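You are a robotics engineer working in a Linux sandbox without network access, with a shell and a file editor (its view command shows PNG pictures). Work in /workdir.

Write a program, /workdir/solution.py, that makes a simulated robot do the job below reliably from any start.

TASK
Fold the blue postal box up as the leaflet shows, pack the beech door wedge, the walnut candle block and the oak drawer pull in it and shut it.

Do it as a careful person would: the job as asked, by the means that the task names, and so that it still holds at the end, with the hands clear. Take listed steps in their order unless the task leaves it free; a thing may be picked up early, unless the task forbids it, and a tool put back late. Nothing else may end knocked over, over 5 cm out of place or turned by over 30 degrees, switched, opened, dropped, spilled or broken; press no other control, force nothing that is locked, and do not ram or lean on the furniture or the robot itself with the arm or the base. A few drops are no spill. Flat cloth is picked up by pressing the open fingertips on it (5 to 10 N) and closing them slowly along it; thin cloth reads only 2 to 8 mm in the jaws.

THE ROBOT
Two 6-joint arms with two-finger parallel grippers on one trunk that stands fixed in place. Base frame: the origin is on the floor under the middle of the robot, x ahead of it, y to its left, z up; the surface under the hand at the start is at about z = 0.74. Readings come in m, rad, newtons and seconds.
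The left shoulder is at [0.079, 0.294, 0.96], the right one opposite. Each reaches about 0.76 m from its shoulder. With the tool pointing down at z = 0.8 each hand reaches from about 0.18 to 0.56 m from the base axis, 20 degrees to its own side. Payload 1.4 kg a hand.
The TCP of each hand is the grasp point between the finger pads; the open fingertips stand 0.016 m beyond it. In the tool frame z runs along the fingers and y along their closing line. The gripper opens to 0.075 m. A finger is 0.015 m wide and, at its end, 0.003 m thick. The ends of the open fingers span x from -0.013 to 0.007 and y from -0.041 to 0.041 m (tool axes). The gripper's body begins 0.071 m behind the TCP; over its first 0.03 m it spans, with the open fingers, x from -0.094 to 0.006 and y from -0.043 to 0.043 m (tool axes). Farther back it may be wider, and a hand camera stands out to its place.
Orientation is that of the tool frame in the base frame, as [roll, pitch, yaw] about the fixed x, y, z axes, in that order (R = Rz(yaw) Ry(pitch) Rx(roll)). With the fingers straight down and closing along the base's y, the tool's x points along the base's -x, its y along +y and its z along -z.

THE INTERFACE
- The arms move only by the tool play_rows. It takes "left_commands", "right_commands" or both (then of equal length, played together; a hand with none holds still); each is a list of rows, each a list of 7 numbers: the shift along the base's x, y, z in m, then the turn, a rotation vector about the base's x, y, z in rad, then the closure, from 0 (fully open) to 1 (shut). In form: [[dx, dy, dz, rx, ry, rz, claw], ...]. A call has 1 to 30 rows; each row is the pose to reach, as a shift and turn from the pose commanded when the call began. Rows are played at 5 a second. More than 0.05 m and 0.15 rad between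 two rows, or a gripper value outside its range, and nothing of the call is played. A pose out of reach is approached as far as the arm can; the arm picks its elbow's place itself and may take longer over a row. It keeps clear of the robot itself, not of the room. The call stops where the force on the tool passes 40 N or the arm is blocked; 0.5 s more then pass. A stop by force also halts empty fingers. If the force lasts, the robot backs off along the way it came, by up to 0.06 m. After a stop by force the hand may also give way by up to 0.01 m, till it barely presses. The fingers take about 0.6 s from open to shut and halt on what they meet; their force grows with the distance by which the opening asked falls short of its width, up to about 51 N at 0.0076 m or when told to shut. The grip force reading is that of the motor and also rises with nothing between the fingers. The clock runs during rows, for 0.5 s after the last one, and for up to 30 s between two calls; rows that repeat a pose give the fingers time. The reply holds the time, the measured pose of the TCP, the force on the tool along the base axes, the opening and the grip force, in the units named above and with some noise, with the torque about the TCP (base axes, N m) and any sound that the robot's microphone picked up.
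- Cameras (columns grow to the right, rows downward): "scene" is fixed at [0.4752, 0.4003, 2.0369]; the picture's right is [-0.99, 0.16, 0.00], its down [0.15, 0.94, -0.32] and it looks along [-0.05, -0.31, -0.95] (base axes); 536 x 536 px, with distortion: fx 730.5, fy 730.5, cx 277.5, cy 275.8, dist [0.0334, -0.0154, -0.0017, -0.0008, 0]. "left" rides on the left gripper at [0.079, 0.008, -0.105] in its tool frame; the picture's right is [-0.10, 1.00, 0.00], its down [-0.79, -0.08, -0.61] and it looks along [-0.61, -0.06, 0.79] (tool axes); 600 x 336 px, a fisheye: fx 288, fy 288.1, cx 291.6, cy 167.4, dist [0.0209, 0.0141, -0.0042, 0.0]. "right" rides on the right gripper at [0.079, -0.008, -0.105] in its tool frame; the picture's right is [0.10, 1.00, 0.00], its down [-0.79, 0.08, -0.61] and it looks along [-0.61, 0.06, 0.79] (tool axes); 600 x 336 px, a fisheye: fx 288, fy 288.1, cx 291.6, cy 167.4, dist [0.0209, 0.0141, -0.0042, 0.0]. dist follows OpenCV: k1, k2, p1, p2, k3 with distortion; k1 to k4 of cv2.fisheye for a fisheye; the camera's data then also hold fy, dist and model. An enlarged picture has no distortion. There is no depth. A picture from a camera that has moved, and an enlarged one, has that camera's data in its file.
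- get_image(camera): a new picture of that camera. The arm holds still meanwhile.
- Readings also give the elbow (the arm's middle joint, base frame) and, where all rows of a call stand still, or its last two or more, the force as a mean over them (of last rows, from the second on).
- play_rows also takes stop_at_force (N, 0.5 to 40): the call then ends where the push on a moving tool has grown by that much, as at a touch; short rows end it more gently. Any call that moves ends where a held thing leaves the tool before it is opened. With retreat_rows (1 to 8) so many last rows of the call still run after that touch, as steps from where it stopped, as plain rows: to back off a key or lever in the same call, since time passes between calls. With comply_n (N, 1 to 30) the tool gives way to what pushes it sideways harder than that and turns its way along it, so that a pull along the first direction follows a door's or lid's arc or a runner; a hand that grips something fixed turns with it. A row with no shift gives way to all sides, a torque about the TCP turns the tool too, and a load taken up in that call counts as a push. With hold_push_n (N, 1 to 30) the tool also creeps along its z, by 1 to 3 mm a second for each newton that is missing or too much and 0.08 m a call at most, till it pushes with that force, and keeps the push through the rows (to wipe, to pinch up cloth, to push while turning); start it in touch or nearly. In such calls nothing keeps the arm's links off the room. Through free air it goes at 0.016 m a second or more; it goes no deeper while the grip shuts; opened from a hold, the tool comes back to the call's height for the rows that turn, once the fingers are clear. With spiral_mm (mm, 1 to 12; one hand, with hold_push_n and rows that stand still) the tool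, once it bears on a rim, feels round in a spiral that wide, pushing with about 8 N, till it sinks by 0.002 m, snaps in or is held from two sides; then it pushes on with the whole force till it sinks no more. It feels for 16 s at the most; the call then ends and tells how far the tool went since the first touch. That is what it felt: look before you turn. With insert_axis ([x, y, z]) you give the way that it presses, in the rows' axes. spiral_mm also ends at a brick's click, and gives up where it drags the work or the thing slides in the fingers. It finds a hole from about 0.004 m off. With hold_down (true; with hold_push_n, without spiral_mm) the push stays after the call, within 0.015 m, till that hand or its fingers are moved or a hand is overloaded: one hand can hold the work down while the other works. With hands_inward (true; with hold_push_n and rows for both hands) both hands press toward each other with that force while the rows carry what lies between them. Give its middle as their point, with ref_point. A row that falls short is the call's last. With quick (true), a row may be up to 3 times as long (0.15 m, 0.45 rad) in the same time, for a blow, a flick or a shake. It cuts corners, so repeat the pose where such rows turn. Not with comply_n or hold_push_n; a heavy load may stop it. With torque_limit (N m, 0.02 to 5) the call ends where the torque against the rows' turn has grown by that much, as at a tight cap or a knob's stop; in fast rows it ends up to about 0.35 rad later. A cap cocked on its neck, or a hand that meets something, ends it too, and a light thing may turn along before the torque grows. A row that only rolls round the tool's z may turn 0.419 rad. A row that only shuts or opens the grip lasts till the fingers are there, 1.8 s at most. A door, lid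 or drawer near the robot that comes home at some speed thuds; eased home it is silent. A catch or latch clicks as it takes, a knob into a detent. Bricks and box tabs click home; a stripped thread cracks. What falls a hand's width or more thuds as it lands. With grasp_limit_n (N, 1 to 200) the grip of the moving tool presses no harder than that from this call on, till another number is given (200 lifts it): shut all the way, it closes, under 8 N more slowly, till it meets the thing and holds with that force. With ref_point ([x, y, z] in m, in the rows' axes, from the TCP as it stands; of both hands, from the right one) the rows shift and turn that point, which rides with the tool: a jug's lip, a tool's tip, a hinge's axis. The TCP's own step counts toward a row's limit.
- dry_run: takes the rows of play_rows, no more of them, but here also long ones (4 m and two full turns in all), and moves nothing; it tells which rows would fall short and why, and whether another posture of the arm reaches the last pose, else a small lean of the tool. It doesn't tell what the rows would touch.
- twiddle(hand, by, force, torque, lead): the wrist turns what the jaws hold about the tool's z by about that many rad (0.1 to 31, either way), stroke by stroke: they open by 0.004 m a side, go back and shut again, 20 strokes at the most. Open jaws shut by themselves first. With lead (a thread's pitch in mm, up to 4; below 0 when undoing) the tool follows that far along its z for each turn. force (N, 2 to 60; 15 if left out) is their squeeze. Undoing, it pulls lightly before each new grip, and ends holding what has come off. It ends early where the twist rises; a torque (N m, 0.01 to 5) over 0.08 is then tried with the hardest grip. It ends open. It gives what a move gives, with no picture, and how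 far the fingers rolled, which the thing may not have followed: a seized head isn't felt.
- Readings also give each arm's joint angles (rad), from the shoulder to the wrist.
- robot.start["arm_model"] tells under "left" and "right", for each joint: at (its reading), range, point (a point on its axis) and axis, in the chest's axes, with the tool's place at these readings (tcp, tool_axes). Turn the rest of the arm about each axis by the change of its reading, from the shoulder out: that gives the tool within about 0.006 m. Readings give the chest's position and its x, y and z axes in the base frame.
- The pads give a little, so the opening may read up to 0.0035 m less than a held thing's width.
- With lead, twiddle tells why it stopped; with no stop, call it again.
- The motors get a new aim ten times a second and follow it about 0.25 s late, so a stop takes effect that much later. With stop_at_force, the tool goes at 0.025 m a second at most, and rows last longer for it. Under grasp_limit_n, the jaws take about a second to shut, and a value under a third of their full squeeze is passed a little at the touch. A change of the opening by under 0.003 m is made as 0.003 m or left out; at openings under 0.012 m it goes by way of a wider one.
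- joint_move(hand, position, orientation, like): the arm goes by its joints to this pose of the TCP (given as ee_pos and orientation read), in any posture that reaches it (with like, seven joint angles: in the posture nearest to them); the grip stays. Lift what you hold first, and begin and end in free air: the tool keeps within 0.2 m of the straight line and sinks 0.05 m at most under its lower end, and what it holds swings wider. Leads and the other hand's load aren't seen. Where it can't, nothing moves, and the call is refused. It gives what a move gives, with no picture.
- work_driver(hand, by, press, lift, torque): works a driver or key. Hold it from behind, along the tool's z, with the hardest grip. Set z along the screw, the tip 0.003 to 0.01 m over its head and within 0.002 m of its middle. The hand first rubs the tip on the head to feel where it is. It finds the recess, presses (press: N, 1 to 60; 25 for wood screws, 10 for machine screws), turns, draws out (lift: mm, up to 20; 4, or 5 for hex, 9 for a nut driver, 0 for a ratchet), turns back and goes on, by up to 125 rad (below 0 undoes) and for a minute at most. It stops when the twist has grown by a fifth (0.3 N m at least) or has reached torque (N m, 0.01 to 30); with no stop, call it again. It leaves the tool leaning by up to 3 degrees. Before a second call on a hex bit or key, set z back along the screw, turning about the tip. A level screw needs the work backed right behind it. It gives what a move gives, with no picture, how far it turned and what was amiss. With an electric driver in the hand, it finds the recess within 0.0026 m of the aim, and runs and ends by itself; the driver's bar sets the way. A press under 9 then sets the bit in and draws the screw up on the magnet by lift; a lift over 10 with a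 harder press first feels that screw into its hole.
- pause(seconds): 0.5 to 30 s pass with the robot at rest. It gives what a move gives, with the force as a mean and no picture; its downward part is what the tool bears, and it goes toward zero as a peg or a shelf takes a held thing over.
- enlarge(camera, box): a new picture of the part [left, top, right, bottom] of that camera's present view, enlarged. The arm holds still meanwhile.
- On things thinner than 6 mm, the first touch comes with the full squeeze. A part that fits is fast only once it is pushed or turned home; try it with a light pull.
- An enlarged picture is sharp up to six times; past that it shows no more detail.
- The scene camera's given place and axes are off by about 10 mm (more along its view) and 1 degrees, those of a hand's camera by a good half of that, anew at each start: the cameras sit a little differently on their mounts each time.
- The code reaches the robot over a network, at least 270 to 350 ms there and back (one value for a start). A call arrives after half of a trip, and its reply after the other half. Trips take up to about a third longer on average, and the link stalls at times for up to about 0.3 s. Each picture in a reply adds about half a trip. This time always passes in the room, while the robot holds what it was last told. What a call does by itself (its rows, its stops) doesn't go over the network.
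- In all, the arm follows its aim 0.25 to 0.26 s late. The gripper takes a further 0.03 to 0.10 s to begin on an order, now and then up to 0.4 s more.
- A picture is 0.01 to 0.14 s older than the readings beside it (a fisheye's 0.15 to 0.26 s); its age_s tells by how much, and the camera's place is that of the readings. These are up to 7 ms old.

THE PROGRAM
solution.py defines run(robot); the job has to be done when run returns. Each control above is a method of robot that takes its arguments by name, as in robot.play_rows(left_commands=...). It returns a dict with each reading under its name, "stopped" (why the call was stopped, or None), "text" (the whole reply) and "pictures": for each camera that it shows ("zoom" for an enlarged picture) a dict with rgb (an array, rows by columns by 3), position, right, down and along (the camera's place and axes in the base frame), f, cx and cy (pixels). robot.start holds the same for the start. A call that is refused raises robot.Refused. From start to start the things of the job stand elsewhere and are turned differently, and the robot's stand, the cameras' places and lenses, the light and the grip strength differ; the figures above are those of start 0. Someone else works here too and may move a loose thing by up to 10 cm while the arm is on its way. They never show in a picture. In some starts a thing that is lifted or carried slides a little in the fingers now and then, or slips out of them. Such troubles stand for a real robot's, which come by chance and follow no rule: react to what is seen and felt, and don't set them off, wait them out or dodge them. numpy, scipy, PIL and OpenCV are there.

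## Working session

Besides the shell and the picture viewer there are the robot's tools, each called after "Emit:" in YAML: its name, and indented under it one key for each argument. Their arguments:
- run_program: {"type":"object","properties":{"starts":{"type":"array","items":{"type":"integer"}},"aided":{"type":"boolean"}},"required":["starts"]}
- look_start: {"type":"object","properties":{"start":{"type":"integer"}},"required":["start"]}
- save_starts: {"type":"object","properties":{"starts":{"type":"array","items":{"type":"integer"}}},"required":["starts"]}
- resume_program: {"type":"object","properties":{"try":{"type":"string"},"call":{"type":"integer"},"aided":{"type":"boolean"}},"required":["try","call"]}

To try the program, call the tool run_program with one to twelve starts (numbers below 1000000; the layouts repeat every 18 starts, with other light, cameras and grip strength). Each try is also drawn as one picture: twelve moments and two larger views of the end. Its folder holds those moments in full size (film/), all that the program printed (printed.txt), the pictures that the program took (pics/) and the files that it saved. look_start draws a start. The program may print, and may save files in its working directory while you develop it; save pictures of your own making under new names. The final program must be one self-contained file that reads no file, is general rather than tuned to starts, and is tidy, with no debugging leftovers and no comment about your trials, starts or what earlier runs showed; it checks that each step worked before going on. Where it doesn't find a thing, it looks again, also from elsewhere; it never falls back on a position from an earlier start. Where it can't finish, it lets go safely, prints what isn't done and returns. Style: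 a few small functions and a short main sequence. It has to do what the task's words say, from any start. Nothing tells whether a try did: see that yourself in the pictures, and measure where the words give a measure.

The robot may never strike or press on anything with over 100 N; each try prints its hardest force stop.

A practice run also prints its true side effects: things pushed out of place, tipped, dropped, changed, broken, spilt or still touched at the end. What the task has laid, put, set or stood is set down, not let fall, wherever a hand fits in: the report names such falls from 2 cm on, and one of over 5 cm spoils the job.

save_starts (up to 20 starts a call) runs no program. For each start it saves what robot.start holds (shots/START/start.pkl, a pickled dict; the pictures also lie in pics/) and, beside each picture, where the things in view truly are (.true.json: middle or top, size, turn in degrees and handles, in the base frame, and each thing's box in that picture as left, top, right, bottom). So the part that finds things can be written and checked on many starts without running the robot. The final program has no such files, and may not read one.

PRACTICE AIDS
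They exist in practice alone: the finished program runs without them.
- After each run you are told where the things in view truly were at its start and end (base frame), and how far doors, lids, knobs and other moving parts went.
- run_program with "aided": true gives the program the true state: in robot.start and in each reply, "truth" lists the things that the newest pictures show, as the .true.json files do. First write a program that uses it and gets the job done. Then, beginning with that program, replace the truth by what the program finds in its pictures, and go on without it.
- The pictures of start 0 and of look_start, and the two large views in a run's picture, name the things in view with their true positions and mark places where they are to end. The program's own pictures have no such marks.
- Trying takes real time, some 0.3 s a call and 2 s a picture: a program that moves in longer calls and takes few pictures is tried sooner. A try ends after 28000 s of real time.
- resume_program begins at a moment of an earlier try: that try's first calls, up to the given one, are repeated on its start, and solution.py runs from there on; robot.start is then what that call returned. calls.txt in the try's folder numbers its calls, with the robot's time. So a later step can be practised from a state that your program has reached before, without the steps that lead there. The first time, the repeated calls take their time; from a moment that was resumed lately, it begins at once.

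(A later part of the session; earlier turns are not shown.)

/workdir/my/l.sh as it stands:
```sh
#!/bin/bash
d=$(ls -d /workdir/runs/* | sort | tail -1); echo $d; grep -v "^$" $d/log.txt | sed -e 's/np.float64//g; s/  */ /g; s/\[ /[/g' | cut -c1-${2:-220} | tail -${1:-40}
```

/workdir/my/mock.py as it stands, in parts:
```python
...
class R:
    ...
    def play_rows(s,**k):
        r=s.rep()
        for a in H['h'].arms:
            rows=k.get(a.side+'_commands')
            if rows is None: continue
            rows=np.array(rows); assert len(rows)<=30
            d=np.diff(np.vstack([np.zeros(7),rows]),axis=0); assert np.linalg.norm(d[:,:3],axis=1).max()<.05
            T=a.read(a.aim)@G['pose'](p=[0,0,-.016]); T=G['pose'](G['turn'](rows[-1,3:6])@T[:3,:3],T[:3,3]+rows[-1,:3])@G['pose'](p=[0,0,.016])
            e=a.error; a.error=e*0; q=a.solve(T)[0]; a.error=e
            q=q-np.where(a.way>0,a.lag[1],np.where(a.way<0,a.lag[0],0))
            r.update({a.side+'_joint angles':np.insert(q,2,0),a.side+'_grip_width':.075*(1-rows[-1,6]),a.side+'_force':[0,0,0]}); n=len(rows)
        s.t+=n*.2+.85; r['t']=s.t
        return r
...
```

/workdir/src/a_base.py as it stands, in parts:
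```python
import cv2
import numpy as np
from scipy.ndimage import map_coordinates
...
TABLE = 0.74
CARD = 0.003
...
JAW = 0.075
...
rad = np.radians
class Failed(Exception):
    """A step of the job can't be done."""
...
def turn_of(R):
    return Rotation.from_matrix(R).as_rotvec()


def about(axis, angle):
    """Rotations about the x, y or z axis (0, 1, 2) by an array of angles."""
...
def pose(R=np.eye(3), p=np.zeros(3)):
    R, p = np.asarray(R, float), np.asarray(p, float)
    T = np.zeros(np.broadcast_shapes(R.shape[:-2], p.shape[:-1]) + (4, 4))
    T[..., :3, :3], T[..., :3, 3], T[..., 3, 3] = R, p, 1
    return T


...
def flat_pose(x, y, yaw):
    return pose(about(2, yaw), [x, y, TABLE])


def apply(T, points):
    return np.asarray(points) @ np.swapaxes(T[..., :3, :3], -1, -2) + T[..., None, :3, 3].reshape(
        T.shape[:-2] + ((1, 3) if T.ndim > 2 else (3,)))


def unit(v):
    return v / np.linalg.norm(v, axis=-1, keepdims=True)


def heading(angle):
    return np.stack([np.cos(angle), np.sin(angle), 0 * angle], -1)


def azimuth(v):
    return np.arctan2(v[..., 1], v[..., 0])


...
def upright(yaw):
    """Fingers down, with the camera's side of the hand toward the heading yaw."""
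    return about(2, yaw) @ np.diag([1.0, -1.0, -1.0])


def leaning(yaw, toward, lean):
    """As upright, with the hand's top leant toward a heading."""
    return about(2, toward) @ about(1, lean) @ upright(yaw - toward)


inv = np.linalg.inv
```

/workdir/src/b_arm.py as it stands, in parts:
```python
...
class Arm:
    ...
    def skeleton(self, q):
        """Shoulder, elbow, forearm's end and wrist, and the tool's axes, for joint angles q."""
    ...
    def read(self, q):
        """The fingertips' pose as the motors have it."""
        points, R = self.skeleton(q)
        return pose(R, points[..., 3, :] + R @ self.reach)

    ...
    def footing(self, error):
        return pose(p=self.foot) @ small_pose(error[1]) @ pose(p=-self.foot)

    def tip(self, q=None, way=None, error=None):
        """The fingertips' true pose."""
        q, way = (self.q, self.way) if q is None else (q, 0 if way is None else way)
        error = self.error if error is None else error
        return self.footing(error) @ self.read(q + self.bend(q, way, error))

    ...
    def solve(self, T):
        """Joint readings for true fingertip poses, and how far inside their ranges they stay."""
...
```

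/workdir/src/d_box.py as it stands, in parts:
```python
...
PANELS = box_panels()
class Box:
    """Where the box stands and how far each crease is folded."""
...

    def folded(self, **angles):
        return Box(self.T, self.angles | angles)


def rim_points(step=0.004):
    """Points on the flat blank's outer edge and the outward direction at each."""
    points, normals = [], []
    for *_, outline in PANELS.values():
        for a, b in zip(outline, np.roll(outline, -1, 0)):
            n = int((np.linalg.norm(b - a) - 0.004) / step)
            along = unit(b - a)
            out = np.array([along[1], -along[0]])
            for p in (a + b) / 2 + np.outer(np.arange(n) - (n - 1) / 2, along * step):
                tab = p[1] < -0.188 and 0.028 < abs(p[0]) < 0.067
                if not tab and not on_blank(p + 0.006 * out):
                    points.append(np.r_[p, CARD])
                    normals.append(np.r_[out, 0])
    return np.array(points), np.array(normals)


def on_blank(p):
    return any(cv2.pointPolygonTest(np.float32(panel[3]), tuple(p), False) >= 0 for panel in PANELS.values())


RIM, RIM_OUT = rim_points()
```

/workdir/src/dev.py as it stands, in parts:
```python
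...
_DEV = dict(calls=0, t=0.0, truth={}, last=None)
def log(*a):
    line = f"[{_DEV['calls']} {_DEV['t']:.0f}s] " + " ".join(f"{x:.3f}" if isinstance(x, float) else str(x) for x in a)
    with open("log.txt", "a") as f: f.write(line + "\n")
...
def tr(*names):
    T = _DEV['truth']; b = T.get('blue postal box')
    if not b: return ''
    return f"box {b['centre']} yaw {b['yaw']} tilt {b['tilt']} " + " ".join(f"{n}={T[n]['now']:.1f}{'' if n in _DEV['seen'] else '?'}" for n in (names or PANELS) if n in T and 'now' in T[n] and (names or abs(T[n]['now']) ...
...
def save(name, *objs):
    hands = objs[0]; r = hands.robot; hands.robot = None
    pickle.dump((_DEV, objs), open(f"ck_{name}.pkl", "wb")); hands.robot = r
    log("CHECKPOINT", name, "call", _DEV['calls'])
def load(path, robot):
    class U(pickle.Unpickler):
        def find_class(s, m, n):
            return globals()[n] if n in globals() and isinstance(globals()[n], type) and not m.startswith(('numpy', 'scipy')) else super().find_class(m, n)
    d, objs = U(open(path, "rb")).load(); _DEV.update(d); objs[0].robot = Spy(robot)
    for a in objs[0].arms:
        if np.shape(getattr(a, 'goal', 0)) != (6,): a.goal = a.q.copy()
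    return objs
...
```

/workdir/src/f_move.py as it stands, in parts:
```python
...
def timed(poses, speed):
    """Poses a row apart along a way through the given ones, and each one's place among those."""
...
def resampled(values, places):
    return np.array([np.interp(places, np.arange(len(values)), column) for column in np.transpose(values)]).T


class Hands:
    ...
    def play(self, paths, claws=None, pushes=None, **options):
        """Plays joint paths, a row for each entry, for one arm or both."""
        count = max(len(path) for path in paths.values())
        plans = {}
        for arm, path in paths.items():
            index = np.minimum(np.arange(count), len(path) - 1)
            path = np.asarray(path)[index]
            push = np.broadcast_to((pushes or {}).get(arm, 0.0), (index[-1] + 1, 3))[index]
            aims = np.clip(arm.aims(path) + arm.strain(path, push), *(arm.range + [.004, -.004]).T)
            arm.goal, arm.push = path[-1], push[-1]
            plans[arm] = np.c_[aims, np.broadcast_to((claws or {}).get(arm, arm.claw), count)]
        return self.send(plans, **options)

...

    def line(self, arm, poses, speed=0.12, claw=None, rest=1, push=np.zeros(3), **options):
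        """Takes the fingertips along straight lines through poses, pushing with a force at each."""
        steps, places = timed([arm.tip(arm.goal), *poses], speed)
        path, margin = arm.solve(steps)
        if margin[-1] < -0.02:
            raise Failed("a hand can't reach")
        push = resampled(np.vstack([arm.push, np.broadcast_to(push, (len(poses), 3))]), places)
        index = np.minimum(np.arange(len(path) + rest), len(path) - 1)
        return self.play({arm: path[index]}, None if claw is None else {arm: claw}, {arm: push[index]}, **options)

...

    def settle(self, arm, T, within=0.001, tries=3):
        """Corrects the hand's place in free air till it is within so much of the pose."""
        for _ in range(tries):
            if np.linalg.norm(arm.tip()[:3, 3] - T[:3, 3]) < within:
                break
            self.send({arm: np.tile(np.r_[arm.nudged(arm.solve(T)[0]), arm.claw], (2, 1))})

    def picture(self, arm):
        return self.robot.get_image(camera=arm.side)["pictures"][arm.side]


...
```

```bash
cd /workdir; cat > src/g_shape.py <<'E'


# ---------------------------------------------------------------- clearances

def beads(a, b, r0, r1, n):
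    return np.linspace([*a, r0], [*b, r1], n) / 1e3


# Balls (x, y, z, radius) in the fingertips' frame that fill one finger and the rest of a hand.
FINGER = np.vstack([beads((3.5, 1, -2), (2, 4, -28), 2, 4.5, 3), beads((-3.5, 1, -2), (-22, 4, -28), 2, 4.5, 3),
                    beads((0, 7, -42), (-29, 7, -42), 7.5, 7, 2), beads((-4, 10, -57), (-46, 10, -57), 11, 10, 3),
                    beads((-5, 12, -74), (-85, 12, -76), 12, 11, 4)])
HAND = np.vstack([beads((-7, y, -95), (-79, y, -95), 17, 17, 4) for y in (-28, 0, 28)]
                 + [beads((-44, 0, -124), (-44, 0, -194), 31, 31, 3), beads((-82, 0, -117), (-82, 0, -117), 18, 18, 1),
                    beads((5, 0, -133), (55, 0, -133), 12, 12, 3), beads((85, 0, -130), (85, 0, -130), 21, 21, 1)])
TIPS = 12                        # so many of an arm's balls, the first ones, are meant to touch things
CHEST = (np.eye(4), np.array([-0.16, -0.46, 0.835]), np.array([0.16, 0.46, 0.893]))


def arm_balls(arm, q, width):
    """Middles and radii of the balls that fill an arm, but for its shoulder."""
    q = q + arm.error[0]
    shoulder, elbow, fore, wrist = np.moveaxis(arm.skeleton(q)[0][..., None, :], -3, 0)
    across = heading(arm.sign * q[..., :1] + np.pi / 2)
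    up, out = np.cross(unit(fore - elbow), across), np.cross(unit(wrist - fore), across)
    s = np.linspace(0, 1, 6)[:, None]
    links = np.concatenate([shoulder + (elbow - shoulder) * s[3:], elbow + (fore - elbow) * s + 0.058 * (1 - s) * up,
                            (fore + wrist) / 2, wrist + 0.052 * out], -2)
    sides = np.tile([1, -1], len(FINGER))[:, None]
    hand = np.vstack([np.repeat(FINGER, 2, 0) * np.c_[sides ** 2, sides, sides ** 2, sides ** 2], HAND])
    spread = np.multiply.outer(width, np.vstack([sides * Y / 2, 0 * HAND[:, :3]]))
    middles = np.concatenate([apply(arm.read(q), hand[:, :3] + spread), links], -2)
    radii = np.r_[hand[:, 3], np.array([35, 40, 45, 42, 38, 35, 33, 33, 36, 34, 37]) / 1e3]
    return np.float32(apply(arm.footing(arm.error), middles)), np.float32(radii)


def gaps(balls, blocks):
    """How far each ball stays from the nearest of some blocks (pose, low corner, high corner)."""
    middles, radii = balls
    nearest = np.ones(middles.shape[:-1])
    for T, low, high in blocks:
        beyond = np.abs((middles - apply(T, (low + high) / 2)) @ T[:3, :3]) - (high - low) / 2
        nearest = np.minimum(nearest, np.sqrt((np.maximum(beyond, 0) ** 2).sum(-1)))
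    return nearest - radii


def ball_gap(a, b):
    """How far two sets of balls stay apart."""
    square = (a[0] ** 2).sum(-1)[..., :, None] + (b[0] ** 2).sum(-1)[..., None, :] - 2 * a[0] @ np.swapaxes(b[0], -1, -2)
    return ((np.sqrt(np.abs(square)) - b[1]).min(-1) - a[1]).min(-1)


def over_table(balls):
    return balls[0][..., 2] - balls[1] - TABLE
E
python3 - <<'E'
p='/workdir/src/d_box.py'; s=open(p).read()
s=s.replace('''        return Box(self.T, self.angles | angles)
''','''        return Box(self.T, self.angles | angles)

    def crease(self, name):
        """The frame of a panel's crease in that of the box: x leads on into the unfolded panel, z to the inside."""
        parent, at, out, _ = PANELS[name]
        return inv(self.T) @ self.frame(parent) @ pose(np.c_[out, np.cross(Z, out), Z], at)

    def blocks(self, names=PANELS):
        """Blocks round those of these panels that don't lie on the table."""
        blocks = [(self.frame(n), np.r_[PANELS[n][3].min(0), 0], np.r_[PANELS[n][3].max(0), CARD]) for n in names]
        return [(T, low, high) for T, low, high in blocks if T[2, 2] < 0.99 or T[2, 3] > TABLE + 0.01]


def depth(name):
    """How far a panel reaches from its crease."""
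    _, at, out, outline = PANELS[name]
    return ((outline - at[:2]) @ out[:2]).max()


def family(name):
    """A panel and all that hang on it."""
    return [name] + [n for child, panel in PANELS.items() if panel[0] == name for n in family(child)]
''').replace("def folded(self, **angles):","def folded(self, angles):")
open(p,'w').write(s)
p='/workdir/src/f_move.py'; s=open(p).read()
a=s.index("    def line(self"); b=s.index("    def settle(")
s=s[:a]+'''    def line(self, arm, poses, speed=0.12, width=None, push=np.zeros(3), rest=1, **options):
        """Takes the fingertips along straight lines through poses, with an opening and a push at each."""
        steps, places = timed([arm.tip(arm.goal), *poses], speed)
        path, margin = arm.solve(steps)
        if margin[-1] < -0.02:
            raise Failed("a hand can't reach")
        claw = arm.claw if width is None else 1 - np.asarray(width) / JAW
        extras = np.c_[np.broadcast_to(claw, len(poses)), np.broadcast_to(push, (len(poses), 3))]
        extras = resampled(np.vstack([np.r_[arm.claw, arm.push], extras]), places)
        index = np.minimum(np.arange(len(path) + rest), len(path) - 1)
        return self.play({arm: path[index]}, {arm: extras[index, 0]}, {arm: extras[index, 1:]}, **options)

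    def swing(self, ways, widths=None):
        """Takes arms through free air by their joints, together, through the given joint angles."""
        ways = {arm: np.vstack([arm.goal, way]) for arm, way in ways.items()}
        fine = np.linspace(0, len(next(iter(ways.values()))) - 1, 121)
        seconds = 1e-6
        for arm, way in ways.items():
            T = arm.read(resampled(way, fine))
            seconds = np.maximum(seconds, np.maximum(
                np.linalg.norm(np.diff(T[:, :3, 3], axis=0), axis=1) / 0.2,
                np.linalg.norm(turn_of(T[1:, :3, :3] @ np.swapaxes(T[:-1, :3, :3], 1, 2)), axis=1) / 0.65))
        steps = np.r_[0.6, np.ones(int(seconds.sum() * 5)), 0.5, 0.2, 0]
        places = np.interp(np.cumsum(steps) / steps.sum() * seconds.sum(), np.r_[0, np.cumsum(seconds)], fine)
        return self.play({arm: resampled(way, places) for arm, way in ways.items()},
                         {arm: 1 - width / JAW for arm, width in (widths or {}).items()})

    def other(self, arm):
        return self.left if arm is self.right else self.right

'''+s[b:]
s=s.replace("plans[arm] = np.c_[aims, np.broadcast_to((claws or {}).get(arm, arm.claw), count)]","plans[arm] = np.c_[aims, np.broadcast_to((claws or {}).get(arm, arm.claw), index[-1] + 1)[index].clip(0, 1)]")
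open(p,'w').write(s)
E
cat > src/h_plan.py <<'E'


# ---------------------------------------------------------------- planning

Stroke = namedtuple("Stroke", "poses widths pushes speed")      # of the fingertips, in the box's frame
Work = namedtuple("Work", "strokes holds cost")                 # holds: where the other hand may press on the card
Plan = namedtuple("Plan", "room arm strokes hold")              # hold: the other hand's pose in the box's frame
AMPLE = 0.02                                                    # more room than this is no better
HOLD_TURNS = np.array([(yaw, toward, lean) for yaw in rad(np.arange(0, 360, 24)) for lean in rad([12, 30, 45])
                       for toward in rad(np.arange(0, 360, 30 if lean > 0.3 else 90))])


def stroke(frame, R, points, widths, pushes=(0, 0, 0), speed=0.08, side=np.zeros(3)):
    """The pad of the finger on that side (with none, the middle) goes through points of a frame."""
    points = np.atleast_2d(points)
    widths = np.broadcast_to(widths, len(points))
    aside = R[..., 1] * np.sign(R[..., 1] @ side)[..., None] * widths[:, None] / 2
    return Stroke(frame @ pose(R, points - aside), widths, np.broadcast_to(pushes, points.shape) @ frame[:3, :3].T, speed)


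def corner_drop(R):
    """How far the fingertips' lowest corner lies under their middle."""
    return 0.006 * np.abs(R[..., 2, 0])


def elbow_room(arm, T, width, things, panels):
    """Joint angles and balls of an arm at some poses, and the room that it has there, in m or tens of rad."""
    q, margin = arm.solve(T)
    balls = arm_balls(arm, q, width)
    card = np.minimum(gaps(balls, panels), over_table(balls))[..., TIPS:].min(-1)
    return q, balls, np.minimum.reduce([(np.minimum(margin, 2.25 - q[..., 2]) - 0.05) / 10,
                                        gaps(balls, things).min(-1) - 0.008, card + 0.004])


def best_hold(arm, box, points, things, panels, swept):
    """The best pose to press on one of the points, clear of the balls that the other arm sweeps."""
    R = leaning(*HOLD_TURNS.T)
    down = pose(R[:, None], apply(box.T, points) + corner_drop(R)[:, None, None] * Z).reshape(-1, 4, 4)
    cost = np.add.outer(0.004 * HOLD_TURNS[:, 2], 0.0005 * np.arange(len(points))).ravel()
    able = arm.solve(down)[1] > 0.1
    if not able.any():
        return -1, None
    down, cost = down[able], cost[able]
    _, balls, room = elbow_room(arm, np.stack([down, raised(down, 0.06)]), 0, things, panels)
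    room = np.minimum(room.min(0), AMPLE) - cost
    best = -1, None
    for batch in np.array_split(np.argsort(-room), len(room) // 40 + 1):
        if room[batch[0]] <= best[0] + 0.001:
            break
        apart = ball_gap((balls[0][0, batch], balls[1]), swept)
        apart = np.minimum(apart, ball_gap((balls[0][1, batch], balls[1]), [part[:len(balls[1])] for part in swept]))
        score = np.minimum(room[batch], apart - 0.008 - cost[batch])
        if score.max() > best[0]:
            best = score.max(), inv(box.T) @ down[batch[score.argmax()]]
    return best


def choose(arms, box, things, works, moving=(), states=()):
    """The arm and the way of working that leave the most room, with a hold for the other hand if one is asked for.

    The panels named moving pass through the given states of the box."""
    standing = box.blocks([name for name in PANELS if name not in moving])
    passing = standing + [block for state in states for block in state.blocks(moving)]
    poses = box.T @ np.array([np.concatenate([s.poses for s in work.strokes]) for work in works])
    widths = np.array([np.concatenate([s.widths for s in work.strokes]) for work in works])
    options = []
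    for arm in arms:
        q, balls, room = elbow_room(arm, poses, widths, things, standing)
        room = np.minimum(room.min(1), AMPLE) - [work.cost for work in works] - (np.abs(np.diff(q, axis=1)).max((1, 2)) > 1.5)
        options += [(room[k], arm, work, balls[0][k], balls[1]) for k, work in enumerate(works)]
    best = Plan(-1, None, None, None)
    for room, arm, work, middles, radii in sorted(options, key=lambda option: -option[0])[:12]:
        if room <= max(best.room + 0.002, -0.01):
            break
        hold = None
        if work.holds is not None:
            keys = middles[np.linspace(0, len(middles) - 1, 7).round().astype(int)]
            other = arms[1 - arms.index(arm)]
            held, hold = best_hold(other, box, work.holds, things, passing, (keys.reshape(-1, 3), np.tile(radii, 7)))
            room = min(room, held - work.cost)
        if room > best.room:
            best = Plan(room, arm, work.strokes, hold)
    return best


def standby(arm):
    """Joint angles with the hand out of the way, on its own side."""
    return arm.solve(pose(upright(np.pi + 0.7 * np.sign(arm.foot[1])), [0.25, np.sign(arm.foot[1]) * 0.48, 0.98]))[0]


def route(arms, goals, widths, things, panels):
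    """Joint angles for both arms to pass through on the way to their goals, clear of all things and of each other."""
    ends = np.array([[arm.goal for arm in arms], [goals.get(arm, arm.goal) for arm in arms]])
    free = np.array([arm in goals for arm in arms])[:, None]
    away = np.array([standby(arm) for arm in arms])
    rng = np.random.default_rng(0)
    best = np.inf, None
    for spread in (0, 0.1, 0.2, 0.3, 0.4, 0.4, 0.6, 0.6):
        count = 60 if spread else 1
        share = np.sort(rng.uniform(-0.3, 1.3, (count, 2, 2, 1)), 1).clip(0, 1) if spread else np.reshape([.3, .6], (1, 2, 1, 1))
        vias = ends[0] + share * (ends[1] - ends[0])
        vias += free * spread * (rng.uniform(0, 2, (count, 1, 2, 1)) ** 2 / 2 * (away - vias)
                                 + rng.normal(size=(count, 1, 2, 6)) * 0.6 - np.array([0, 1, 1, -2, 0, 0]) / 3)
        ways = np.concatenate([np.broadcast_to(ends[:1], (count, 1, 2, 6)), vias, np.broadcast_to(ends[1:], (count, 1, 2, 6))], 1)
        q = np.concatenate([np.linspace(ways[:, k], ways[:, k + 1], 9, axis=1) for k in range(3)], 1)
        balls = [arm_balls(arm, q[:, :, k], max(arm.width, widths.get(arm, 0))) for k, arm in enumerate(arms)]
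        rooms = [ball_gap(*balls) - 0.01]
        for k, arm in enumerate(arms):
            limits = np.minimum(q[:, :, k] - arm.range[:, 0], arm.range[:, 1] - q[:, :, k]).min(-1)
            rooms += [gaps(balls[k], things).min(-1) - 0.01, np.minimum(gaps(balls[k], panels), over_table(balls[k])).min(-1),
                      np.minimum(limits, q[:, :, k, 2] - arm.crook - 0.3) / 5]
        rooms = np.array(rooms)
        lack = (np.minimum(np.minimum(rooms[..., :1], rooms[..., -1:]) - 0.003, 0.015) - rooms).max((0, 2)).clip(0)
        cost = 1000 * lack + (np.abs(np.diff(ways, axis=1)) * [2, 2, 1, 1, 1, 1]).max((2, 3)).sum(1)
        if cost.min() < best[0]:
            best = cost.min(), ways[cost.argmin()], lack[cost.argmin()]
        if best[2] < 0.001:
            break
    log("route", spread, best[0], best[2])
    if best[2] > 0.012:
        raise Failed("no free way for the arms")
    return {arm: best[1][1:, k] for k, arm in enumerate(arms) if arm in goals}
E
python3 - <<'E'
p='/workdir/src/a_base.py'; s=open(p).read()
s=s.replace("import cv2\n","from collections import namedtuple\n\nimport cv2\n",1)
s=s.replace('''def apply(T, points):
    return np.asarray(points) @ np.swapaxes(T[..., :3, :3], -1, -2) + T[..., None, :3, 3].reshape(
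        T.shape[:-2] + ((1, 3) if T.ndim > 2 else (3,)))
''','''def raised(T, height):
    return pose(p=height * Z) @ T


def apply(T, points):
    return np.asarray(points) @ np.swapaxes(T[..., :3, :3], -1, -2) + (T[..., None, :3, 3] if T.ndim > 2 else T[:3, 3])
''')
open(p,'w').write(s)
E
cat > src/i_ops.py <<'E'


# ---------------------------------------------------------------- the ways of working on the card

def arc(radius, angles, along=0.0):
    return np.c_[radius * np.cos(angles), along + 0 * angles, radius * np.sin(angles)]


def pad_turns(lean, pitches=(0, 15, -15, 30, -30)):
    """Ways to hold the hand with its jaws closing along x and its top leant that way, and what each costs."""
    return [(leaning(yaw, 0, lean) @ about(1, rad(pitch)), abs(pitch) / 8e3)
            for yaw in (np.pi / 2, -np.pi / 2) for pitch in pitches]


def flap_works(box, name, until):
    """One pad lifts a flat panel by its edge, gets behind it and bends it over."""
    frame, r = box.crease(name), depth(name)
    places = {"side": (0, 0.04, -0.04), "wing": (0.225, 0.205, 0.245), "flap": (0, 0.035, -0.035), "inne": (0,)}[name[:4]]
    works = []
    for along in np.multiply(places, frame[1, 1] if name[:4] == "wing" else 1):
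        holds = apply(frame, [[-back, along + aside, CARD / 2] for back in (0.1, 0.125, 0.075) for aside in (0, 0.015, -0.015)])
        for R, cost in pad_turns(rad(7)):
            low = (corner_drop(R) - CARD / 2) * Z
            land, edge = np.array([[r + 0.008, along, 0], [r, along, 0]]) + low
            up, over = rad([1, 15, 30, 45]), np.linspace(rad(60), until, 8)
            inward = np.interp(over, rad([45, 90]), [0, 0.009])
            behind = arc(r - inward, over, along) + arc(CARD / 2, over - np.pi / 2) + corner_drop(R) * Z
            path = [(land + 0.05 * Z, 0 * Z, 0.1), ([land + 0.006 * Z, land], [0 * Z, -Z], 0.06),
                    ([edge, edge], [[-2, 0, -1], [-4.5, 0, -4]], 0.02),
                    (arc(r, up, along) + low, arc(-4.5, up) + arc(1, up + np.pi / 2), 0.07),
                    (behind, arc(-np.interp(over, rad([45, 80]), [4.5, 0]), over), 0.06),
                    ([behind[-1] + 0.02 * Z, behind[-3] + [0.015, 0, 0.02], land + 0.06 * Z], 0 * Z, 0.08)]
            works.append(Work([stroke(frame, R, points, 0.04, push, speed, X) for points, push, speed in path], holds, cost))
    return works
E
cat > src/j_job.py <<'E'


# ---------------------------------------------------------------- the job

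class Bench:
    """The hands, and what is known of the things before them."""

    def __init__(self, hands, box, leaflet, items):
        self.hands, self.box, self.leaflet, self.items = hands, box, leaflet, items

    def things(self):
        return [CHEST, *self.leaflet, *self.items.values()]

    def travel(self, poses, widths):
        goals = {arm: arm.solve(T)[0] if np.ndim(T) == 2 else T for arm, T in poses.items()}
        self.hands.swing(route(self.hands.arms, goals, widths, self.things(), self.box.blocks()), widths)

    def plan(self, works, moving=(), states=()):
        t0 = time.time()
        plan = choose(self.hands.arms, self.box, self.things(), works, moving, states)
        log("plan", moving[:1], plan.room, plan.arm and plan.arm.side, "%.1fs" % (time.time() - t0), describe(plan))
        if plan.room < -0.006:
            raise Failed("the hands have no room")
        return plan

    def begin(self, plan):
        """Brings the working hand to its start, and has the other one press the card down or keep away."""
        arm, other = plan.arm, self.hands.other(plan.arm)
        aside = standby(other) if plan.hold is None else raised(self.box.T @ plan.hold, 0.06)
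        self.travel({arm: self.box.T @ plan.strokes[0].poses[0], other: aside}, {arm: plan.strokes[0].widths[0], other: 0})
        if plan.hold is not None:
            down = self.box.T @ plan.hold
            self.hands.line(other, [raised(down, 0.006), down, raised(down, -0.002)], 0.06, push=[0 * Z, 0 * Z, -Z])
            self.hands.line(other, [down], push=-10 * Z, rest=2)

    def do(self, arm, s, **options):
        reply = self.hands.line(arm, self.box.T @ s.poses, s.speed, s.widths, s.pushes @ self.box.T[:3, :3].T, **options)
        note(self, arm, s)
        return reply

    def end(self, plan):
        if plan.hold is not None:
            other = self.hands.other(plan.arm)
            self.hands.line(other, [other.tip(), raised(other.tip(), 0.06)], 0.1)
E
cat >> src/dev.py <<'E'
def describe(plan):
    if plan.arm is None: return ''
    d=lambda T: "p%s cam %.0f lean %.0f to %.0f" % (np.round(T[:3,3]*1e3), np.degrees(azimuth(T[:3,0])), np.degrees(np.arccos(-T[2,2])), np.degrees(azimuth(-T[:3,2])))
    return d(plan.strokes[0].poses[0]) + ('' if plan.hold is None else ' HOLD ' + d(plan.hold))
def note(B, arm, s):
    p = apply(inv(B.box.T), arm.tip()[:3, 3])
    log('  at', np.round(p*1e3,1), 'off', np.round((p - s.poses[-1][:3, 3])*1e3,1), 'w %.1f' % (arm.width*1e3), tr())
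def true_box():
    T = _DEV['truth']; b = T['blue postal box']
    ang = {n: rad(T[n]['now']) for n in PANELS if n in T}
    x0 = np.r_[b['centre'][:2], rad(b['yaw'])]
    m = Box(np.eye(4), ang); P = [np.zeros(2)]; Q = [b['centre'][:2]]
    for n in PANELS:
        if n in T and n in _DEV['seen'] and 'pivot' in T[n] and n[:4] != 'wing' and 'ear' not in n and abs(m.crease(n)[2,3]) < .003:
            P.append(m.crease(n)[:2, 3]); Q.append(T[n]['pivot'][:2])
    P = np.c_[np.array(P), np.zeros(len(P))]
    x = least_squares(lambda x: np.r_[(apply(flat_pose(*x), P)[:, :2] - Q).ravel(), (x[2]-x0[2])*.05], x0).x
    return Box(flat_pose(*x), ang)
def leaflet_blocks(x, y, yaw):
    T = flat_pose(x, y, yaw)
    return [(T @ pose(about(0, s * rad(20)), [0, s * 0.0965, 0]), np.array([-.21, -.004, 0]), np.array([.21, .004, .282])) for s in (1, -1)]
def true_items(G=np.eye(4)):
    return {n.split()[0]: (G @ flat_pose(*t['centre'][:2], rad(t['yaw'])), np.array(t['size']) * [-.5, -.5, 0], np.array(t['size']) * [.5, .5, 1])
            for n, t in _DEV['truth'].items() if n.split()[0] in ('beech', 'walnut', 'oak')}
def sync(B):
    b = true_box(); B.box = Box(_DEV['G'] @ b.T, b.angles)
def bench(path, robot):
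    B, = load(path, robot)[1:]; return B
def keep(name, B): save(name, B.hands, B)
E
cat > my/e7.py <<'E'
def main(robot):
    H,box=load('/workdir/runs/006_start6/ck_touched.pkl',robot); fixtip(H)
    G=_DEV['G']=box.T@inv(true_box().T)
    B=Bench(H,box,[(G@T,a,b) for T,a,b in leaflet_blocks(.547,-.325,rad(-130))],true_items(G))
    for name in ('side-','side+'):
        plan=B.plan(flap_works(B.box,name,rad(165)),family(name),[B.box.folded({name:a}) for a in rad([45,90,130,165])])
        B.begin(plan); sync(B); log(tr())
        for s in plan.strokes[1:]: B.do(plan.arm,s)
        H.picture(plan.arm)
        B.end(plan); sync(B)
        keep(name,B)
E
cat > my/x.py <<'E'
def fixtip(H):
    for a in H.arms:
        a.reach=a.reach+[0,0,.002]; a.mount=pose(p=[0,0,-.002])@a.mount; del a.lag; a.push=np.zeros(3)
E
sed -i 's/q=q-np.where(a.way>0,a.lag\[1\],np.where(a.way<0,a.lag\[0\],0))/q=q-a.lag(q,a.way)/; s/-\.016/-.018/; s/0,\.016/0,.018/' my/mock.py
cat > b.sh <<'E'
#!/bin/bash
cd /workdir; cat my/x.py my/$1.py > my/tmp.py; ./build.sh my/tmp.py && if [ -n "$2" ]; then python3 my/mock.py $2; fi
E
chmod +x b.sh; ./b.sh e7 40
```

```text
[55 123s] plan ['side-'] 0.015 right 1.0s p[-126.  -40.   54.] cam 88 lean 17 to 114 HOLD p[ 39. -40.   6.] cam -103 lean 30 to 57
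[55 123s] route 0.100 4.326 0.000
[58 9s] box [0.357, -0.018, 0.741] yaw 153.0 tilt 0 
[59 11s]   at [-124.7  -37.5    0.3] off [ 0.9  2.5 -3.7] w 40.0 box [0.357, -0.018, 0.741] yaw 153.0 tilt 0 
[60 13s]   at [-80.8 -23.7 -12.3] off [ 36.8  16.3 -16.3] w 40.0 box [0.357, -0.018, 0.741] yaw 153.0 tilt 0 
[61 15s]   at [-72.8 -29.3  29.7] off [ 29.8  10.7 -10.3] w 40.0 box [0.357, -0.018, 0.741] yaw 153.0 tilt 0 
[62 18s]   at [-26.6 -40.   17.7] off [-0.  0. -0.] w 40.0 box [0.357, -0.018, 0.741] yaw 153.0 tilt 0 
[63 21s]   at [-125.6  -40.    64.1] off [-0.  -0.   0.1] w 40.0 box [0.357, -0.018, 0.741] yaw 153.0 tilt 0 
[65 23s] CHECKPOINT side- call 65
[65 23s] plan ['side+'] 0.000 right 0.8s p[126. -40.  54.] cam 92 lean 17 to 66 HOLD p[-38. -55.   5.] cam -25 lean 45 to -93
[65 23s] route 0.200 2.927 0.000
[68 32s] box [0.357, -0.018, 0.741] yaw 153.0 tilt 0 
[69 34s]   at [125.6 -36.8   1.1] off [ 0.1  3.2 -2.9] w 40.0 box [0.357, -0.018, 0.741] yaw 153.0 tilt 0 
[70 36s]   at [ 92.2 -25.6  -4.5] off [-25.3  14.4  -8.4] w 40.0 box [0.357, -0.018, 0.741] yaw 153.0 tilt 0 
[71 38s]   at [ 80.8 -31.7  35.4] off [-21.8   8.3  -4.6] w 40.0 box [0.357, -0.018, 0.741] yaw 153.0 tilt 0 
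[72 41s]   at [ 26.6 -40.   17.7] off [ 0.  0. -0.] w 40.0 box [0.357, -0.018, 0.741] yaw 153.0 tilt 0 
[73 44s]   at [125.6 -39.9  63.9] off [ 0.   0.1 -0. ] w 40.0 box [0.357, -0.018, 0.741] yaw 153.0 tilt 0 
[75 46s] CHECKPOINT side+ call 75
```

Emit:
resume_program:
  try: "006_start6"
  call: 55
  aided: true

```text
start 6: the program ran to its end; ended at 170 s after 20 calls; force stops 0; side effects: none; picture: runs/021_start6/film.png
truly, at the start (base frame, m): blue postal box middle [0.357, -0.019, 0.741], turned 153.0 degrees; beech door wedge middle [0.608, 0.043, 0.754], turned 100.0 degrees; blue postal box inside top [0.356, -0.02, 0.743], turned 153.0 degrees; walnut candle block middle [0.675, -0.045, 0.754], turned 155.0 degrees; oak drawer pull middle [0.562, 0.226, 0.754], turned 47.0 degrees; blue postal box right front ear middle [0.305, 0.128, 0.741], turned to -0.0 degrees (shut 90.0, open 0.0); blue postal box front wall middle [0.405, 0.077, 0.741], turned to -0.0 degrees (shut 90.0, open 0.0); blue postal box wall top middle [0.418, 0.103, 0.741], turned to -0.0 degrees (shut 90.0, open 0.0); blue postal box right side middle [0.256, 0.032, 0.741], turned to 0.0 degrees (shut 90.0, open 0.0); blue postal box inner wall middle [0.431, 0.128, 0.741], turned to -0.0 degrees (shut 90.0, open 0.0); blue postal box back wall middle [0.308, -0.115, 0.741], turned to -0.0 degrees (shut 90.0, open 0.0); blue postal box lid middle [0.262, -0.206, 0.741], turned to 0.0 degrees (shut 90.0, open 0.0); blue postal box left back ear middle [0.409, -0.165, 0.741], turned to 0.0 degrees (shut 90.0, open 0.0); blue postal box left lid wing middle [0.352, -0.254, 0.741], turned to 0.0 degrees (shut 90.0, open 0.0); blue postal box right back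 ear middle [0.209, -0.064, 0.741], turned to 0.0 degrees (shut 90.0, open 0.0); blue postal box right lid wing middle [0.17, -0.163, 0.741], turned to 0.0 degrees (shut 90.0, open 0.0)
truly, at the end (base frame, m): blue postal box middle [0.355, -0.018, 0.741], turned 153.0 degrees; beech door wedge middle [0.608, 0.043, 0.754], turned 100.0 degrees; blue postal box inside top [0.354, -0.019, 0.743], turned 153.0 degrees; walnut candle block middle [0.675, -0.045, 0.754], turned 155.0 degrees; oak drawer pull middle [0.562, 0.226, 0.754], turned 47.0 degrees; blue postal box right side middle [0.255, 0.033, 0.742], turned to 0.5 degrees (shut 90.0, open 0.0); blue postal box right front ear middle [0.303, 0.129, 0.742], turned to 0.0 degrees (shut 90.0, open 0.0); blue postal box front wall middle [0.403, 0.078, 0.742], turned to 0.1 degrees (shut 90.0, open 0.0); blue postal box wall top middle [0.416, 0.104, 0.742], turned to -0.0 degrees (shut 90.0, open 0.0); blue postal box left front ear middle [0.503, 0.028, 0.742], turned to 0.0 degrees (shut 90.0, open 0.0); blue postal box inner wall middle [0.429, 0.13, 0.742], turned to -0.0 degrees (shut 90.0, open 0.0); blue postal box left side middle [0.455, -0.068, 0.742], turned to 0.0 degrees (shut 90.0, open 0.0); blue postal box right back ear middle [0.207, -0.063, 0.742], turned to 0.0 degrees (shut 90.0, open 0.0); blue postal box back wall middle [0.307, -0.114, 0.741], turned to -0.0 degrees (shut 90.0, open 0.0); blue postal box left back ear middle [0.408, -0.163, 0.742], turned to 0.0 degrees (shut 90.0, open 0.0); blue postal box right lid wing middle [0.169, -0.162, 0.742], turned to 0.1 degrees (shut 90.0, open 0.0)
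truly, parts that move: blue postal box right front ear turns from 90 (shut) to 0 (open) degrees: -0 at the start, -0 to -0 on the way, 0 at the end; blue postal box front wall turns from 90 (shut) to 0 (open) degrees: -0 at the start, -0 to 0.1 on the way, 0.1 at the end; blue postal box wall top turns from 90 (shut) to 0 (open) degrees: -0 at the start, -0 to -0 on the way, -0 at the end; blue postal box right side turns from 90 (shut) to 0 (open) degrees: 0 at the start, 0 to 0.5 on the way, 0.5 at the end; blue postal box inner wall turns from 90 (shut) to 0 (open) degrees: -0 at the start, -0 to -0 on the way, -0 at the end; blue postal box back wall turns from 90 (shut) to 0 (open) degrees: -0 at the start, -0 to 0.1 on the way, -0 at the end; blue postal box lid turns from 90 (shut) to 0 (open) degrees: 0 at the start, -0.1 to 0 on the way, -0 at the end; blue postal box left back ear turns from 90 (shut) to 0 (open) degrees: 0 at the start, 0 to 0 on the way, 0 at the end
```

```bash
cd /workdir; my/l.sh 40 200
```

```text
/workdir/runs/021_start6
[55 123s] plan ['side-'] 0.015 right 0.9s p[-126. -40. 54.] cam 88 lean 17 to 114 HOLD p[39. -40. 6.] cam -103 lean 30 to 57
[55 123s] route 0.100 4.326 0.000
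[58 134s] box [0.357, -0.018, 0.741] yaw 153.0 tilt 0 
[59 136s] at [-122. -38. 6.8] off [3.6 2. 2.9] w 39.9 box [0.357, -0.018, 0.741] yaw 153.0 tilt 0 
[60 138s] at [-114.7 -37.4 5.8] off [2.9 2.6 1.8] w 40.3 box [0.357, -0.018, 0.741] yaw 153.0 tilt 0 
[61 140s] at [-74.4 -28.8 27.8] off [28.2 11.2 -12.2] w 39.9 box [0.355, -0.017, 0.741] yaw 153.0 tilt 0 
[62 142s] at [-27.1 -36.9 16.3] off [-0.5 3.1 -1.4] w 39.9 box [0.355, -0.017, 0.741] yaw 153.0 tilt 0 
[63 146s] at [-126.6 -40.8 65.2] off [-1. -0.8 1.2] w 39.9 box [0.355, -0.017, 0.741] yaw 153.0 tilt 0 
[65 148s] CHECKPOINT side- call 65
[65 148s] plan ['side+'] -0.002 right 0.5s p[126. -40. 54.] cam 92 lean 17 to 66 HOLD p[-38. -55. 5.] cam -25 lean 45 to -93
[65 148s] route 0.100 3.178 0.000
[67 158s] TEXT ['left hand out of reach, approached as far as the arm can: row 6 (row 6: the arm would meet the other arm; short by 0.009 m and 0.017 rad)']
[68 159s] box [0.355, -0.017, 0.741] yaw 153.0 tilt 0 
[69 161s] at [125.7 -34.2 2.6] off [0.1 5.8 -1.4] w 39.9 box [0.355, -0.017, 0.741] yaw 153.0 tilt 0 
[70 163s] at [118.6 -33.5 1.4] off [1.1 6.5 -2.5] w 40.3 box [0.355, -0.017, 0.741] yaw 153.0 tilt 0 
[71 165s] at [82.4 -37.3 38. ] off [-20.2 2.7 -1.9] w 39.9 box [0.355, -0.018, 0.741] yaw 153.0 tilt 0 
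[72 166s] TEXT ['right hand out of reach, approached as far as the arm can: row 2 (row 2: the arm would meet the other arm; short by 0.008 m and 0.035 rad)']
[72 166s] at [83.4 -35.5 41.3] off [56.8 4.5 23.5] w 39.9 box [0.355, -0.018, 0.741] yaw 153.0 tilt 0 
[73 167s] TEXT ['right hand out of reach, approached as far as the arm can: row 1 (row 1: the arm would meet the other arm; short by 0.025 m and 0.035 rad)']
[73 167s] at [81.9 -33.7 39.1] off [-43.7 6.3 -24.9] w 39.9 box [0.355, -0.018, 0.741] yaw 153.0 tilt 0 
[75 170s] CHECKPOINT side+ call 75
```

```bash
cd /workdir; cat > my/e8.py <<'E'
def main(robot):
    H,box=load('/workdir/runs/006_start6/ck_touched.pkl',robot); fixtip(H)
    G=_DEV['G']=box.T@inv(true_box().T)
    B=Bench(H,box,[(G@T,a,b) for T,a,b in leaflet_blocks(.547,-.325,rad(-130))],true_items(G))
    name='side-'
    works=[w for w in flap_works(B.box,name,rad(165)) if w.cost==0]
    plan=B.plan(works,family(name),[B.box.folded({name:a}) for a in rad([45,90,130,165])])
    B.begin(plan); sync(B); log(tr()); keep('held',B)
    arm=plan.arm; fr=B.box.crease(name); P0=inv(fr)@plan.strokes[0].poses[0]; along=P0[1,3]; yaw=azimuth(P0[:3,0]); yaw=np.sign(yaw)*np.pi/2; r=depth(name)
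    for lean,pitch,w,f,d in [(7,0,.075,4.5,4),(7,0,.075,2.5,4),(4,0,.075,4.5,4),(8,0,.04,4.5,4),(7,15,.075,4.5,4),(7,-15,.075,4.5,4),(12,0,.075,3,6),(7,0,.075,7,4)]:
        R=leaning(yaw,0,rad(lean))@about(1,rad(pitch)); low=(corner_drop(R)-CARD/2)*Z
        def go(tag,pts,push,speed,rest=1):
            s=stroke(fr,R,pts,w,push,speed,X); H.line(arm,B.box.T@s.poses,s.speed,s.widths,s.pushes@B.box.T[:3,:3].T,rest=rest)
            T=inv(B.box.T@fr)@arm.tip(); pad=T[:3,3]+T[:3,1]*np.sign(T[0,1])*w/2-low
            if tag: log('   ',tag,np.round(pad*1e3,1),'lean %.1f'%np.degrees(np.arcsin(-T[0,2])),'pitch %.1f'%np.degrees(np.arcsin(T[1,2])),'F',arm.force,_DEV['truth'][name]['now'])
        land,edge=np.array([[r+.008,along,0],[r,along,0]])+low
        log(lean,pitch,w,f,d)
        go('',[land+.02*Z],0*Z,.08)
        go('land',[land+.004*Z,land],[0*Z,-2*Z],.04)
        go('edge',[edge,edge],[[-2,0,-1],[-f,0,-d]],.02,2)
        up=rad([1,9]); go('up',arc(r,up,along)+low,arc(-f,up)+arc(1,up+np.pi/2),.05,2)
        go('',[edge+.008*Z,land+.02*Z],0*Z,.05); sync(B)
E
./b.sh e8 3
```

```text
[96 76s]     edge [  2.1 -55.  -14.9] lean 16.3 pitch -3.5 F [0 0 0] 0.000
[97 78s]     up [  2.4 -52.    3.1] lean 16.1 pitch -3.0 F [0 0 0] 0.000
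```

Emit:
resume_program:
  try: "006_start6"
  call: 55
  aided: true

```text
start 6: the program ran to its end; ended at 206 s after 43 calls; force stops 0; side effects: post box is still touched; picture: runs/022_start6/film.png
truly, at the start (base frame, m): blue postal box middle [0.357, -0.019, 0.741], turned 153.0 degrees; beech door wedge middle [0.608, 0.043, 0.754], turned 100.0 degrees; blue postal box inside top [0.356, -0.02, 0.743], turned 153.0 degrees; walnut candle block middle [0.675, -0.045, 0.754], turned 155.0 degrees; oak drawer pull middle [0.562, 0.226, 0.754], turned 47.0 degrees; blue postal box right front ear middle [0.305, 0.128, 0.741], turned to -0.0 degrees (shut 90.0, open 0.0); blue postal box front wall middle [0.405, 0.077, 0.741], turned to -0.0 degrees (shut 90.0, open 0.0); blue postal box wall top middle [0.418, 0.103, 0.741], turned to -0.0 degrees (shut 90.0, open 0.0); blue postal box right side middle [0.256, 0.032, 0.741], turned to 0.0 degrees (shut 90.0, open 0.0); blue postal box inner wall middle [0.431, 0.128, 0.741], turned to -0.0 degrees (shut 90.0, open 0.0); blue postal box back wall middle [0.308, -0.115, 0.741], turned to -0.0 degrees (shut 90.0, open 0.0); blue postal box lid middle [0.262, -0.206, 0.741], turned to 0.0 degrees (shut 90.0, open 0.0); blue postal box left back ear middle [0.409, -0.165, 0.741], turned to 0.0 degrees (shut 90.0, open 0.0); blue postal box left lid wing middle [0.352, -0.254, 0.741], turned to 0.0 degrees (shut 90.0, open 0.0); blue postal box right back ear middle [0.209, -0.064, 0.741], turned to 0.0 degrees (shut 90.0, open 0.0); blue postal box right lid wing middle [0.17, -0.163, 0.741], turned to 0.0 degrees (shut 90.0, open 0.0)
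truly, at the end (base frame, m): blue postal box middle [0.354, -0.015, 0.741], turned 154.0 degrees; beech door wedge middle [0.608, 0.043, 0.754], turned 100.0 degrees; blue postal box inside top [0.353, -0.016, 0.743], turned 154.0 degrees; walnut candle block middle [0.675, -0.045, 0.754], turned 155.0 degrees; oak drawer pull middle [0.562, 0.226, 0.754], turned 47.0 degrees; blue postal box left side middle [0.454, -0.064, 0.742], turned to 0.3 degrees (shut 90.0, open 0.0); blue postal box back wall middle [0.307, -0.111, 0.741], turned to 0.1 degrees (shut 90.0, open 0.0); blue postal box left back ear middle [0.408, -0.16, 0.742], turned to 0.0 degrees (shut 90.0, open 0.0); blue postal box right side middle [0.253, 0.034, 0.742], turned to 0.1 degrees (shut 90.0, open 0.0); blue postal box right back ear middle [0.206, -0.062, 0.742], turned to 0.1 degrees (shut 90.0, open 0.0); blue postal box left front ear middle [0.501, 0.033, 0.742], turned to -0.0 degrees (shut 90.0, open 0.0); blue postal box lid middle [0.262, -0.203, 0.742], turned to -0.0 degrees (shut 90.0, open 0.0); blue postal box front wall middle [0.4, 0.082, 0.742], turned to -0.0 degrees (shut 90.0, open 0.0); blue postal box right lid wing middle [0.169, -0.162, 0.742], turned to 0.0 degrees (shut 90.0, open 0.0); blue postal box right front ear middle [0.3, 0.131, 0.742], turned to -0.0 degrees (shut 90.0, open 0.0); blue postal box left lid wing middle [0.352, -0.25, 0.742], turned to 0.0 degrees (shut 90.0, open 0.0)
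truly, parts that move: blue postal box right front ear turns from 90 (shut) to 0 (open) degrees: -0 at the start, -0 to -0 on the way, -0 at the end; blue postal box front wall turns from 90 (shut) to 0 (open) degrees: -0 at the start, -0 to -0 on the way, -0 at the end; blue postal box wall top turns from 90 (shut) to 0 (open) degrees: -0 at the start, -0 to -0 on the way, -0 at the end; blue postal box right side turns from 90 (shut) to 0 (open) degrees: 0 at the start, 0 to 0.1 on the way, 0.1 at the end; blue postal box inner wall turns from 90 (shut) to 0 (open) degrees: -0 at the start, -0 to -0 on the way, -0 at the end; blue postal box back wall turns from 90 (shut) to 0 (open) degrees: -0 at the start, -0 to 0.1 on the way, 0.1 at the end; blue postal box lid turns from 90 (shut) to 0 (open) degrees: 0 at the start, -0.1 to 0 on the way, -0 at the end; blue postal box left back ear turns from 90 (shut) to 0 (open) degrees: 0 at the start, 0 to 0 on the way, 0 at the end
```

```bash
cd /workdir; my/l.sh 40 200
```

```text
/workdir/runs/022_start6
[55 123s] plan ['side-'] 0.014 right 0.3s p[-126. 40. 52.] cam 90 lean 7 to 180 HOLD p[39. 55. 5.] cam -61 lean 30 to -3
[55 123s] route 0.100 3.905 0.000
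[58 133s] box [0.357, -0.018, 0.741] yaw 153.0 tilt 0 
[58 133s] CHECKPOINT held call 58
[58 133s] 7 0 0.075 4.500 4
[60 137s] land [58.2 -40. 1.6] lean 7.1 pitch -0.0 F [-0.2 -1.1 7.2] 0.000
[61 139s] edge [49.6 -39.6 1.3] lean 7.4 pitch 0.1 F [11.2 1.1 1.9] 0.000
[62 141s] up [47.6 -39.8 4.4] lean 7.5 pitch 0.1 F [3.5 -2.7 -4.6] 2.500
[63 142s] 7 0 0.075 2.500 4
[65 146s] land [56. -40.7 1.2] lean 7.7 pitch -0.2 F [0.4 1.8 8. ] 0.900
[66 148s] edge [52.1 -41. 0.9] lean 7.0 pitch 0.2 F [9.8 0.4 1.9] 0.900
[67 149s] up [48.4 -40.9 4.2] lean 7.5 pitch 0.1 F [3.3 -2.3 -4.7] 3.100
[68 151s] 4 0 0.075 4.500 4
[70 154s] land [57.2 -41.6 1.3] lean 4.0 pitch -0.4 F [-0.1 -0.6 5.8] 0.700
[71 156s] edge [48.4 -42. 0.3] lean 3.9 pitch -0.6 F [9.5 1.1 3.1] 0.700
[72 158s] up [48. -41.7 6.3] lean 4.2 pitch -0.8 F [3.2 -2.7 -3.9] 5.300
[73 160s] 8 0 0.040 4.500 4
[75 163s] land [59.2 -42.1 1.3] lean 8.2 pitch -0.2 F [2. -0.1 8.1] 0.500
[76 165s] edge [47.9 -41.4 1.7] lean 8.6 pitch -0.2 F [11.2 1.1 2.3] 0.500
[77 167s] up [47. -41.9 5.6] lean 8.9 pitch -0.4 F [2.7 -3.9 -4.8] 4.700
[78 168s] 7 15 0.075 4.500 4
[80 172s] land [56.9 -40.4 2.5] lean 6.6 pitch -15.5 F [-11.1 -5.5 5.6] 0.700
[81 174s] edge [49.5 -39.4 1.7] lean 6.9 pitch -14.6 F [12.9 1.5 1.4] 0.700
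[82 176s] up [48.7 -39.5 7.3] lean 7.1 pitch -14.6 F [2.4 -3.5 -4.5] 5.500
[83 178s] 7 -15 0.075 4.500 4
[85 182s] land [56.7 -42.6 1.2] lean 7.3 pitch 14.5 F [-1.6 -0.6 7.2] 0.600
[86 184s] edge [49. -43.6 0.4] lean 7.0 pitch 14.2 F [8.2 0.3 1.5] 0.600
[87 186s] up [47.2 -43.7 4.9] lean 7.2 pitch 14.2 F [4.3 -3.2 -5.6] 4.200
[88 187s] 12 0 0.075 3 6
[90 191s] land [59.7 -40.9 1.4] lean 11.6 pitch -0.4 F [3.1 0.9 7.1] 0.400
[91 193s] edge [54.6 -41.8 1.4] lean 11.3 pitch 0.0 F [7.7 -0.6 3.1] 0.400
[92 195s] up [47.7 -40.8 4.6] lean 12.6 pitch -0.1 F [2.9 -2. -4.7] 3.000
[93 197s] 7 0 0.075 7 4
[95 200s] land [57.3 -40.9 1.2] lean 7.0 pitch -0.4 F [-1.4 -0.6 6.5] 1.100
[96 202s] edge [46.9 -41.9 1. ] lean 7.2 pitch -0.6 F [10.7 -0.3 1.5] 1.100
[97 204s] up [46.4 -42.6 6. ] lean 7.4 pitch -1.0 F [4.1 -3.8 -4.5] 6.200
```

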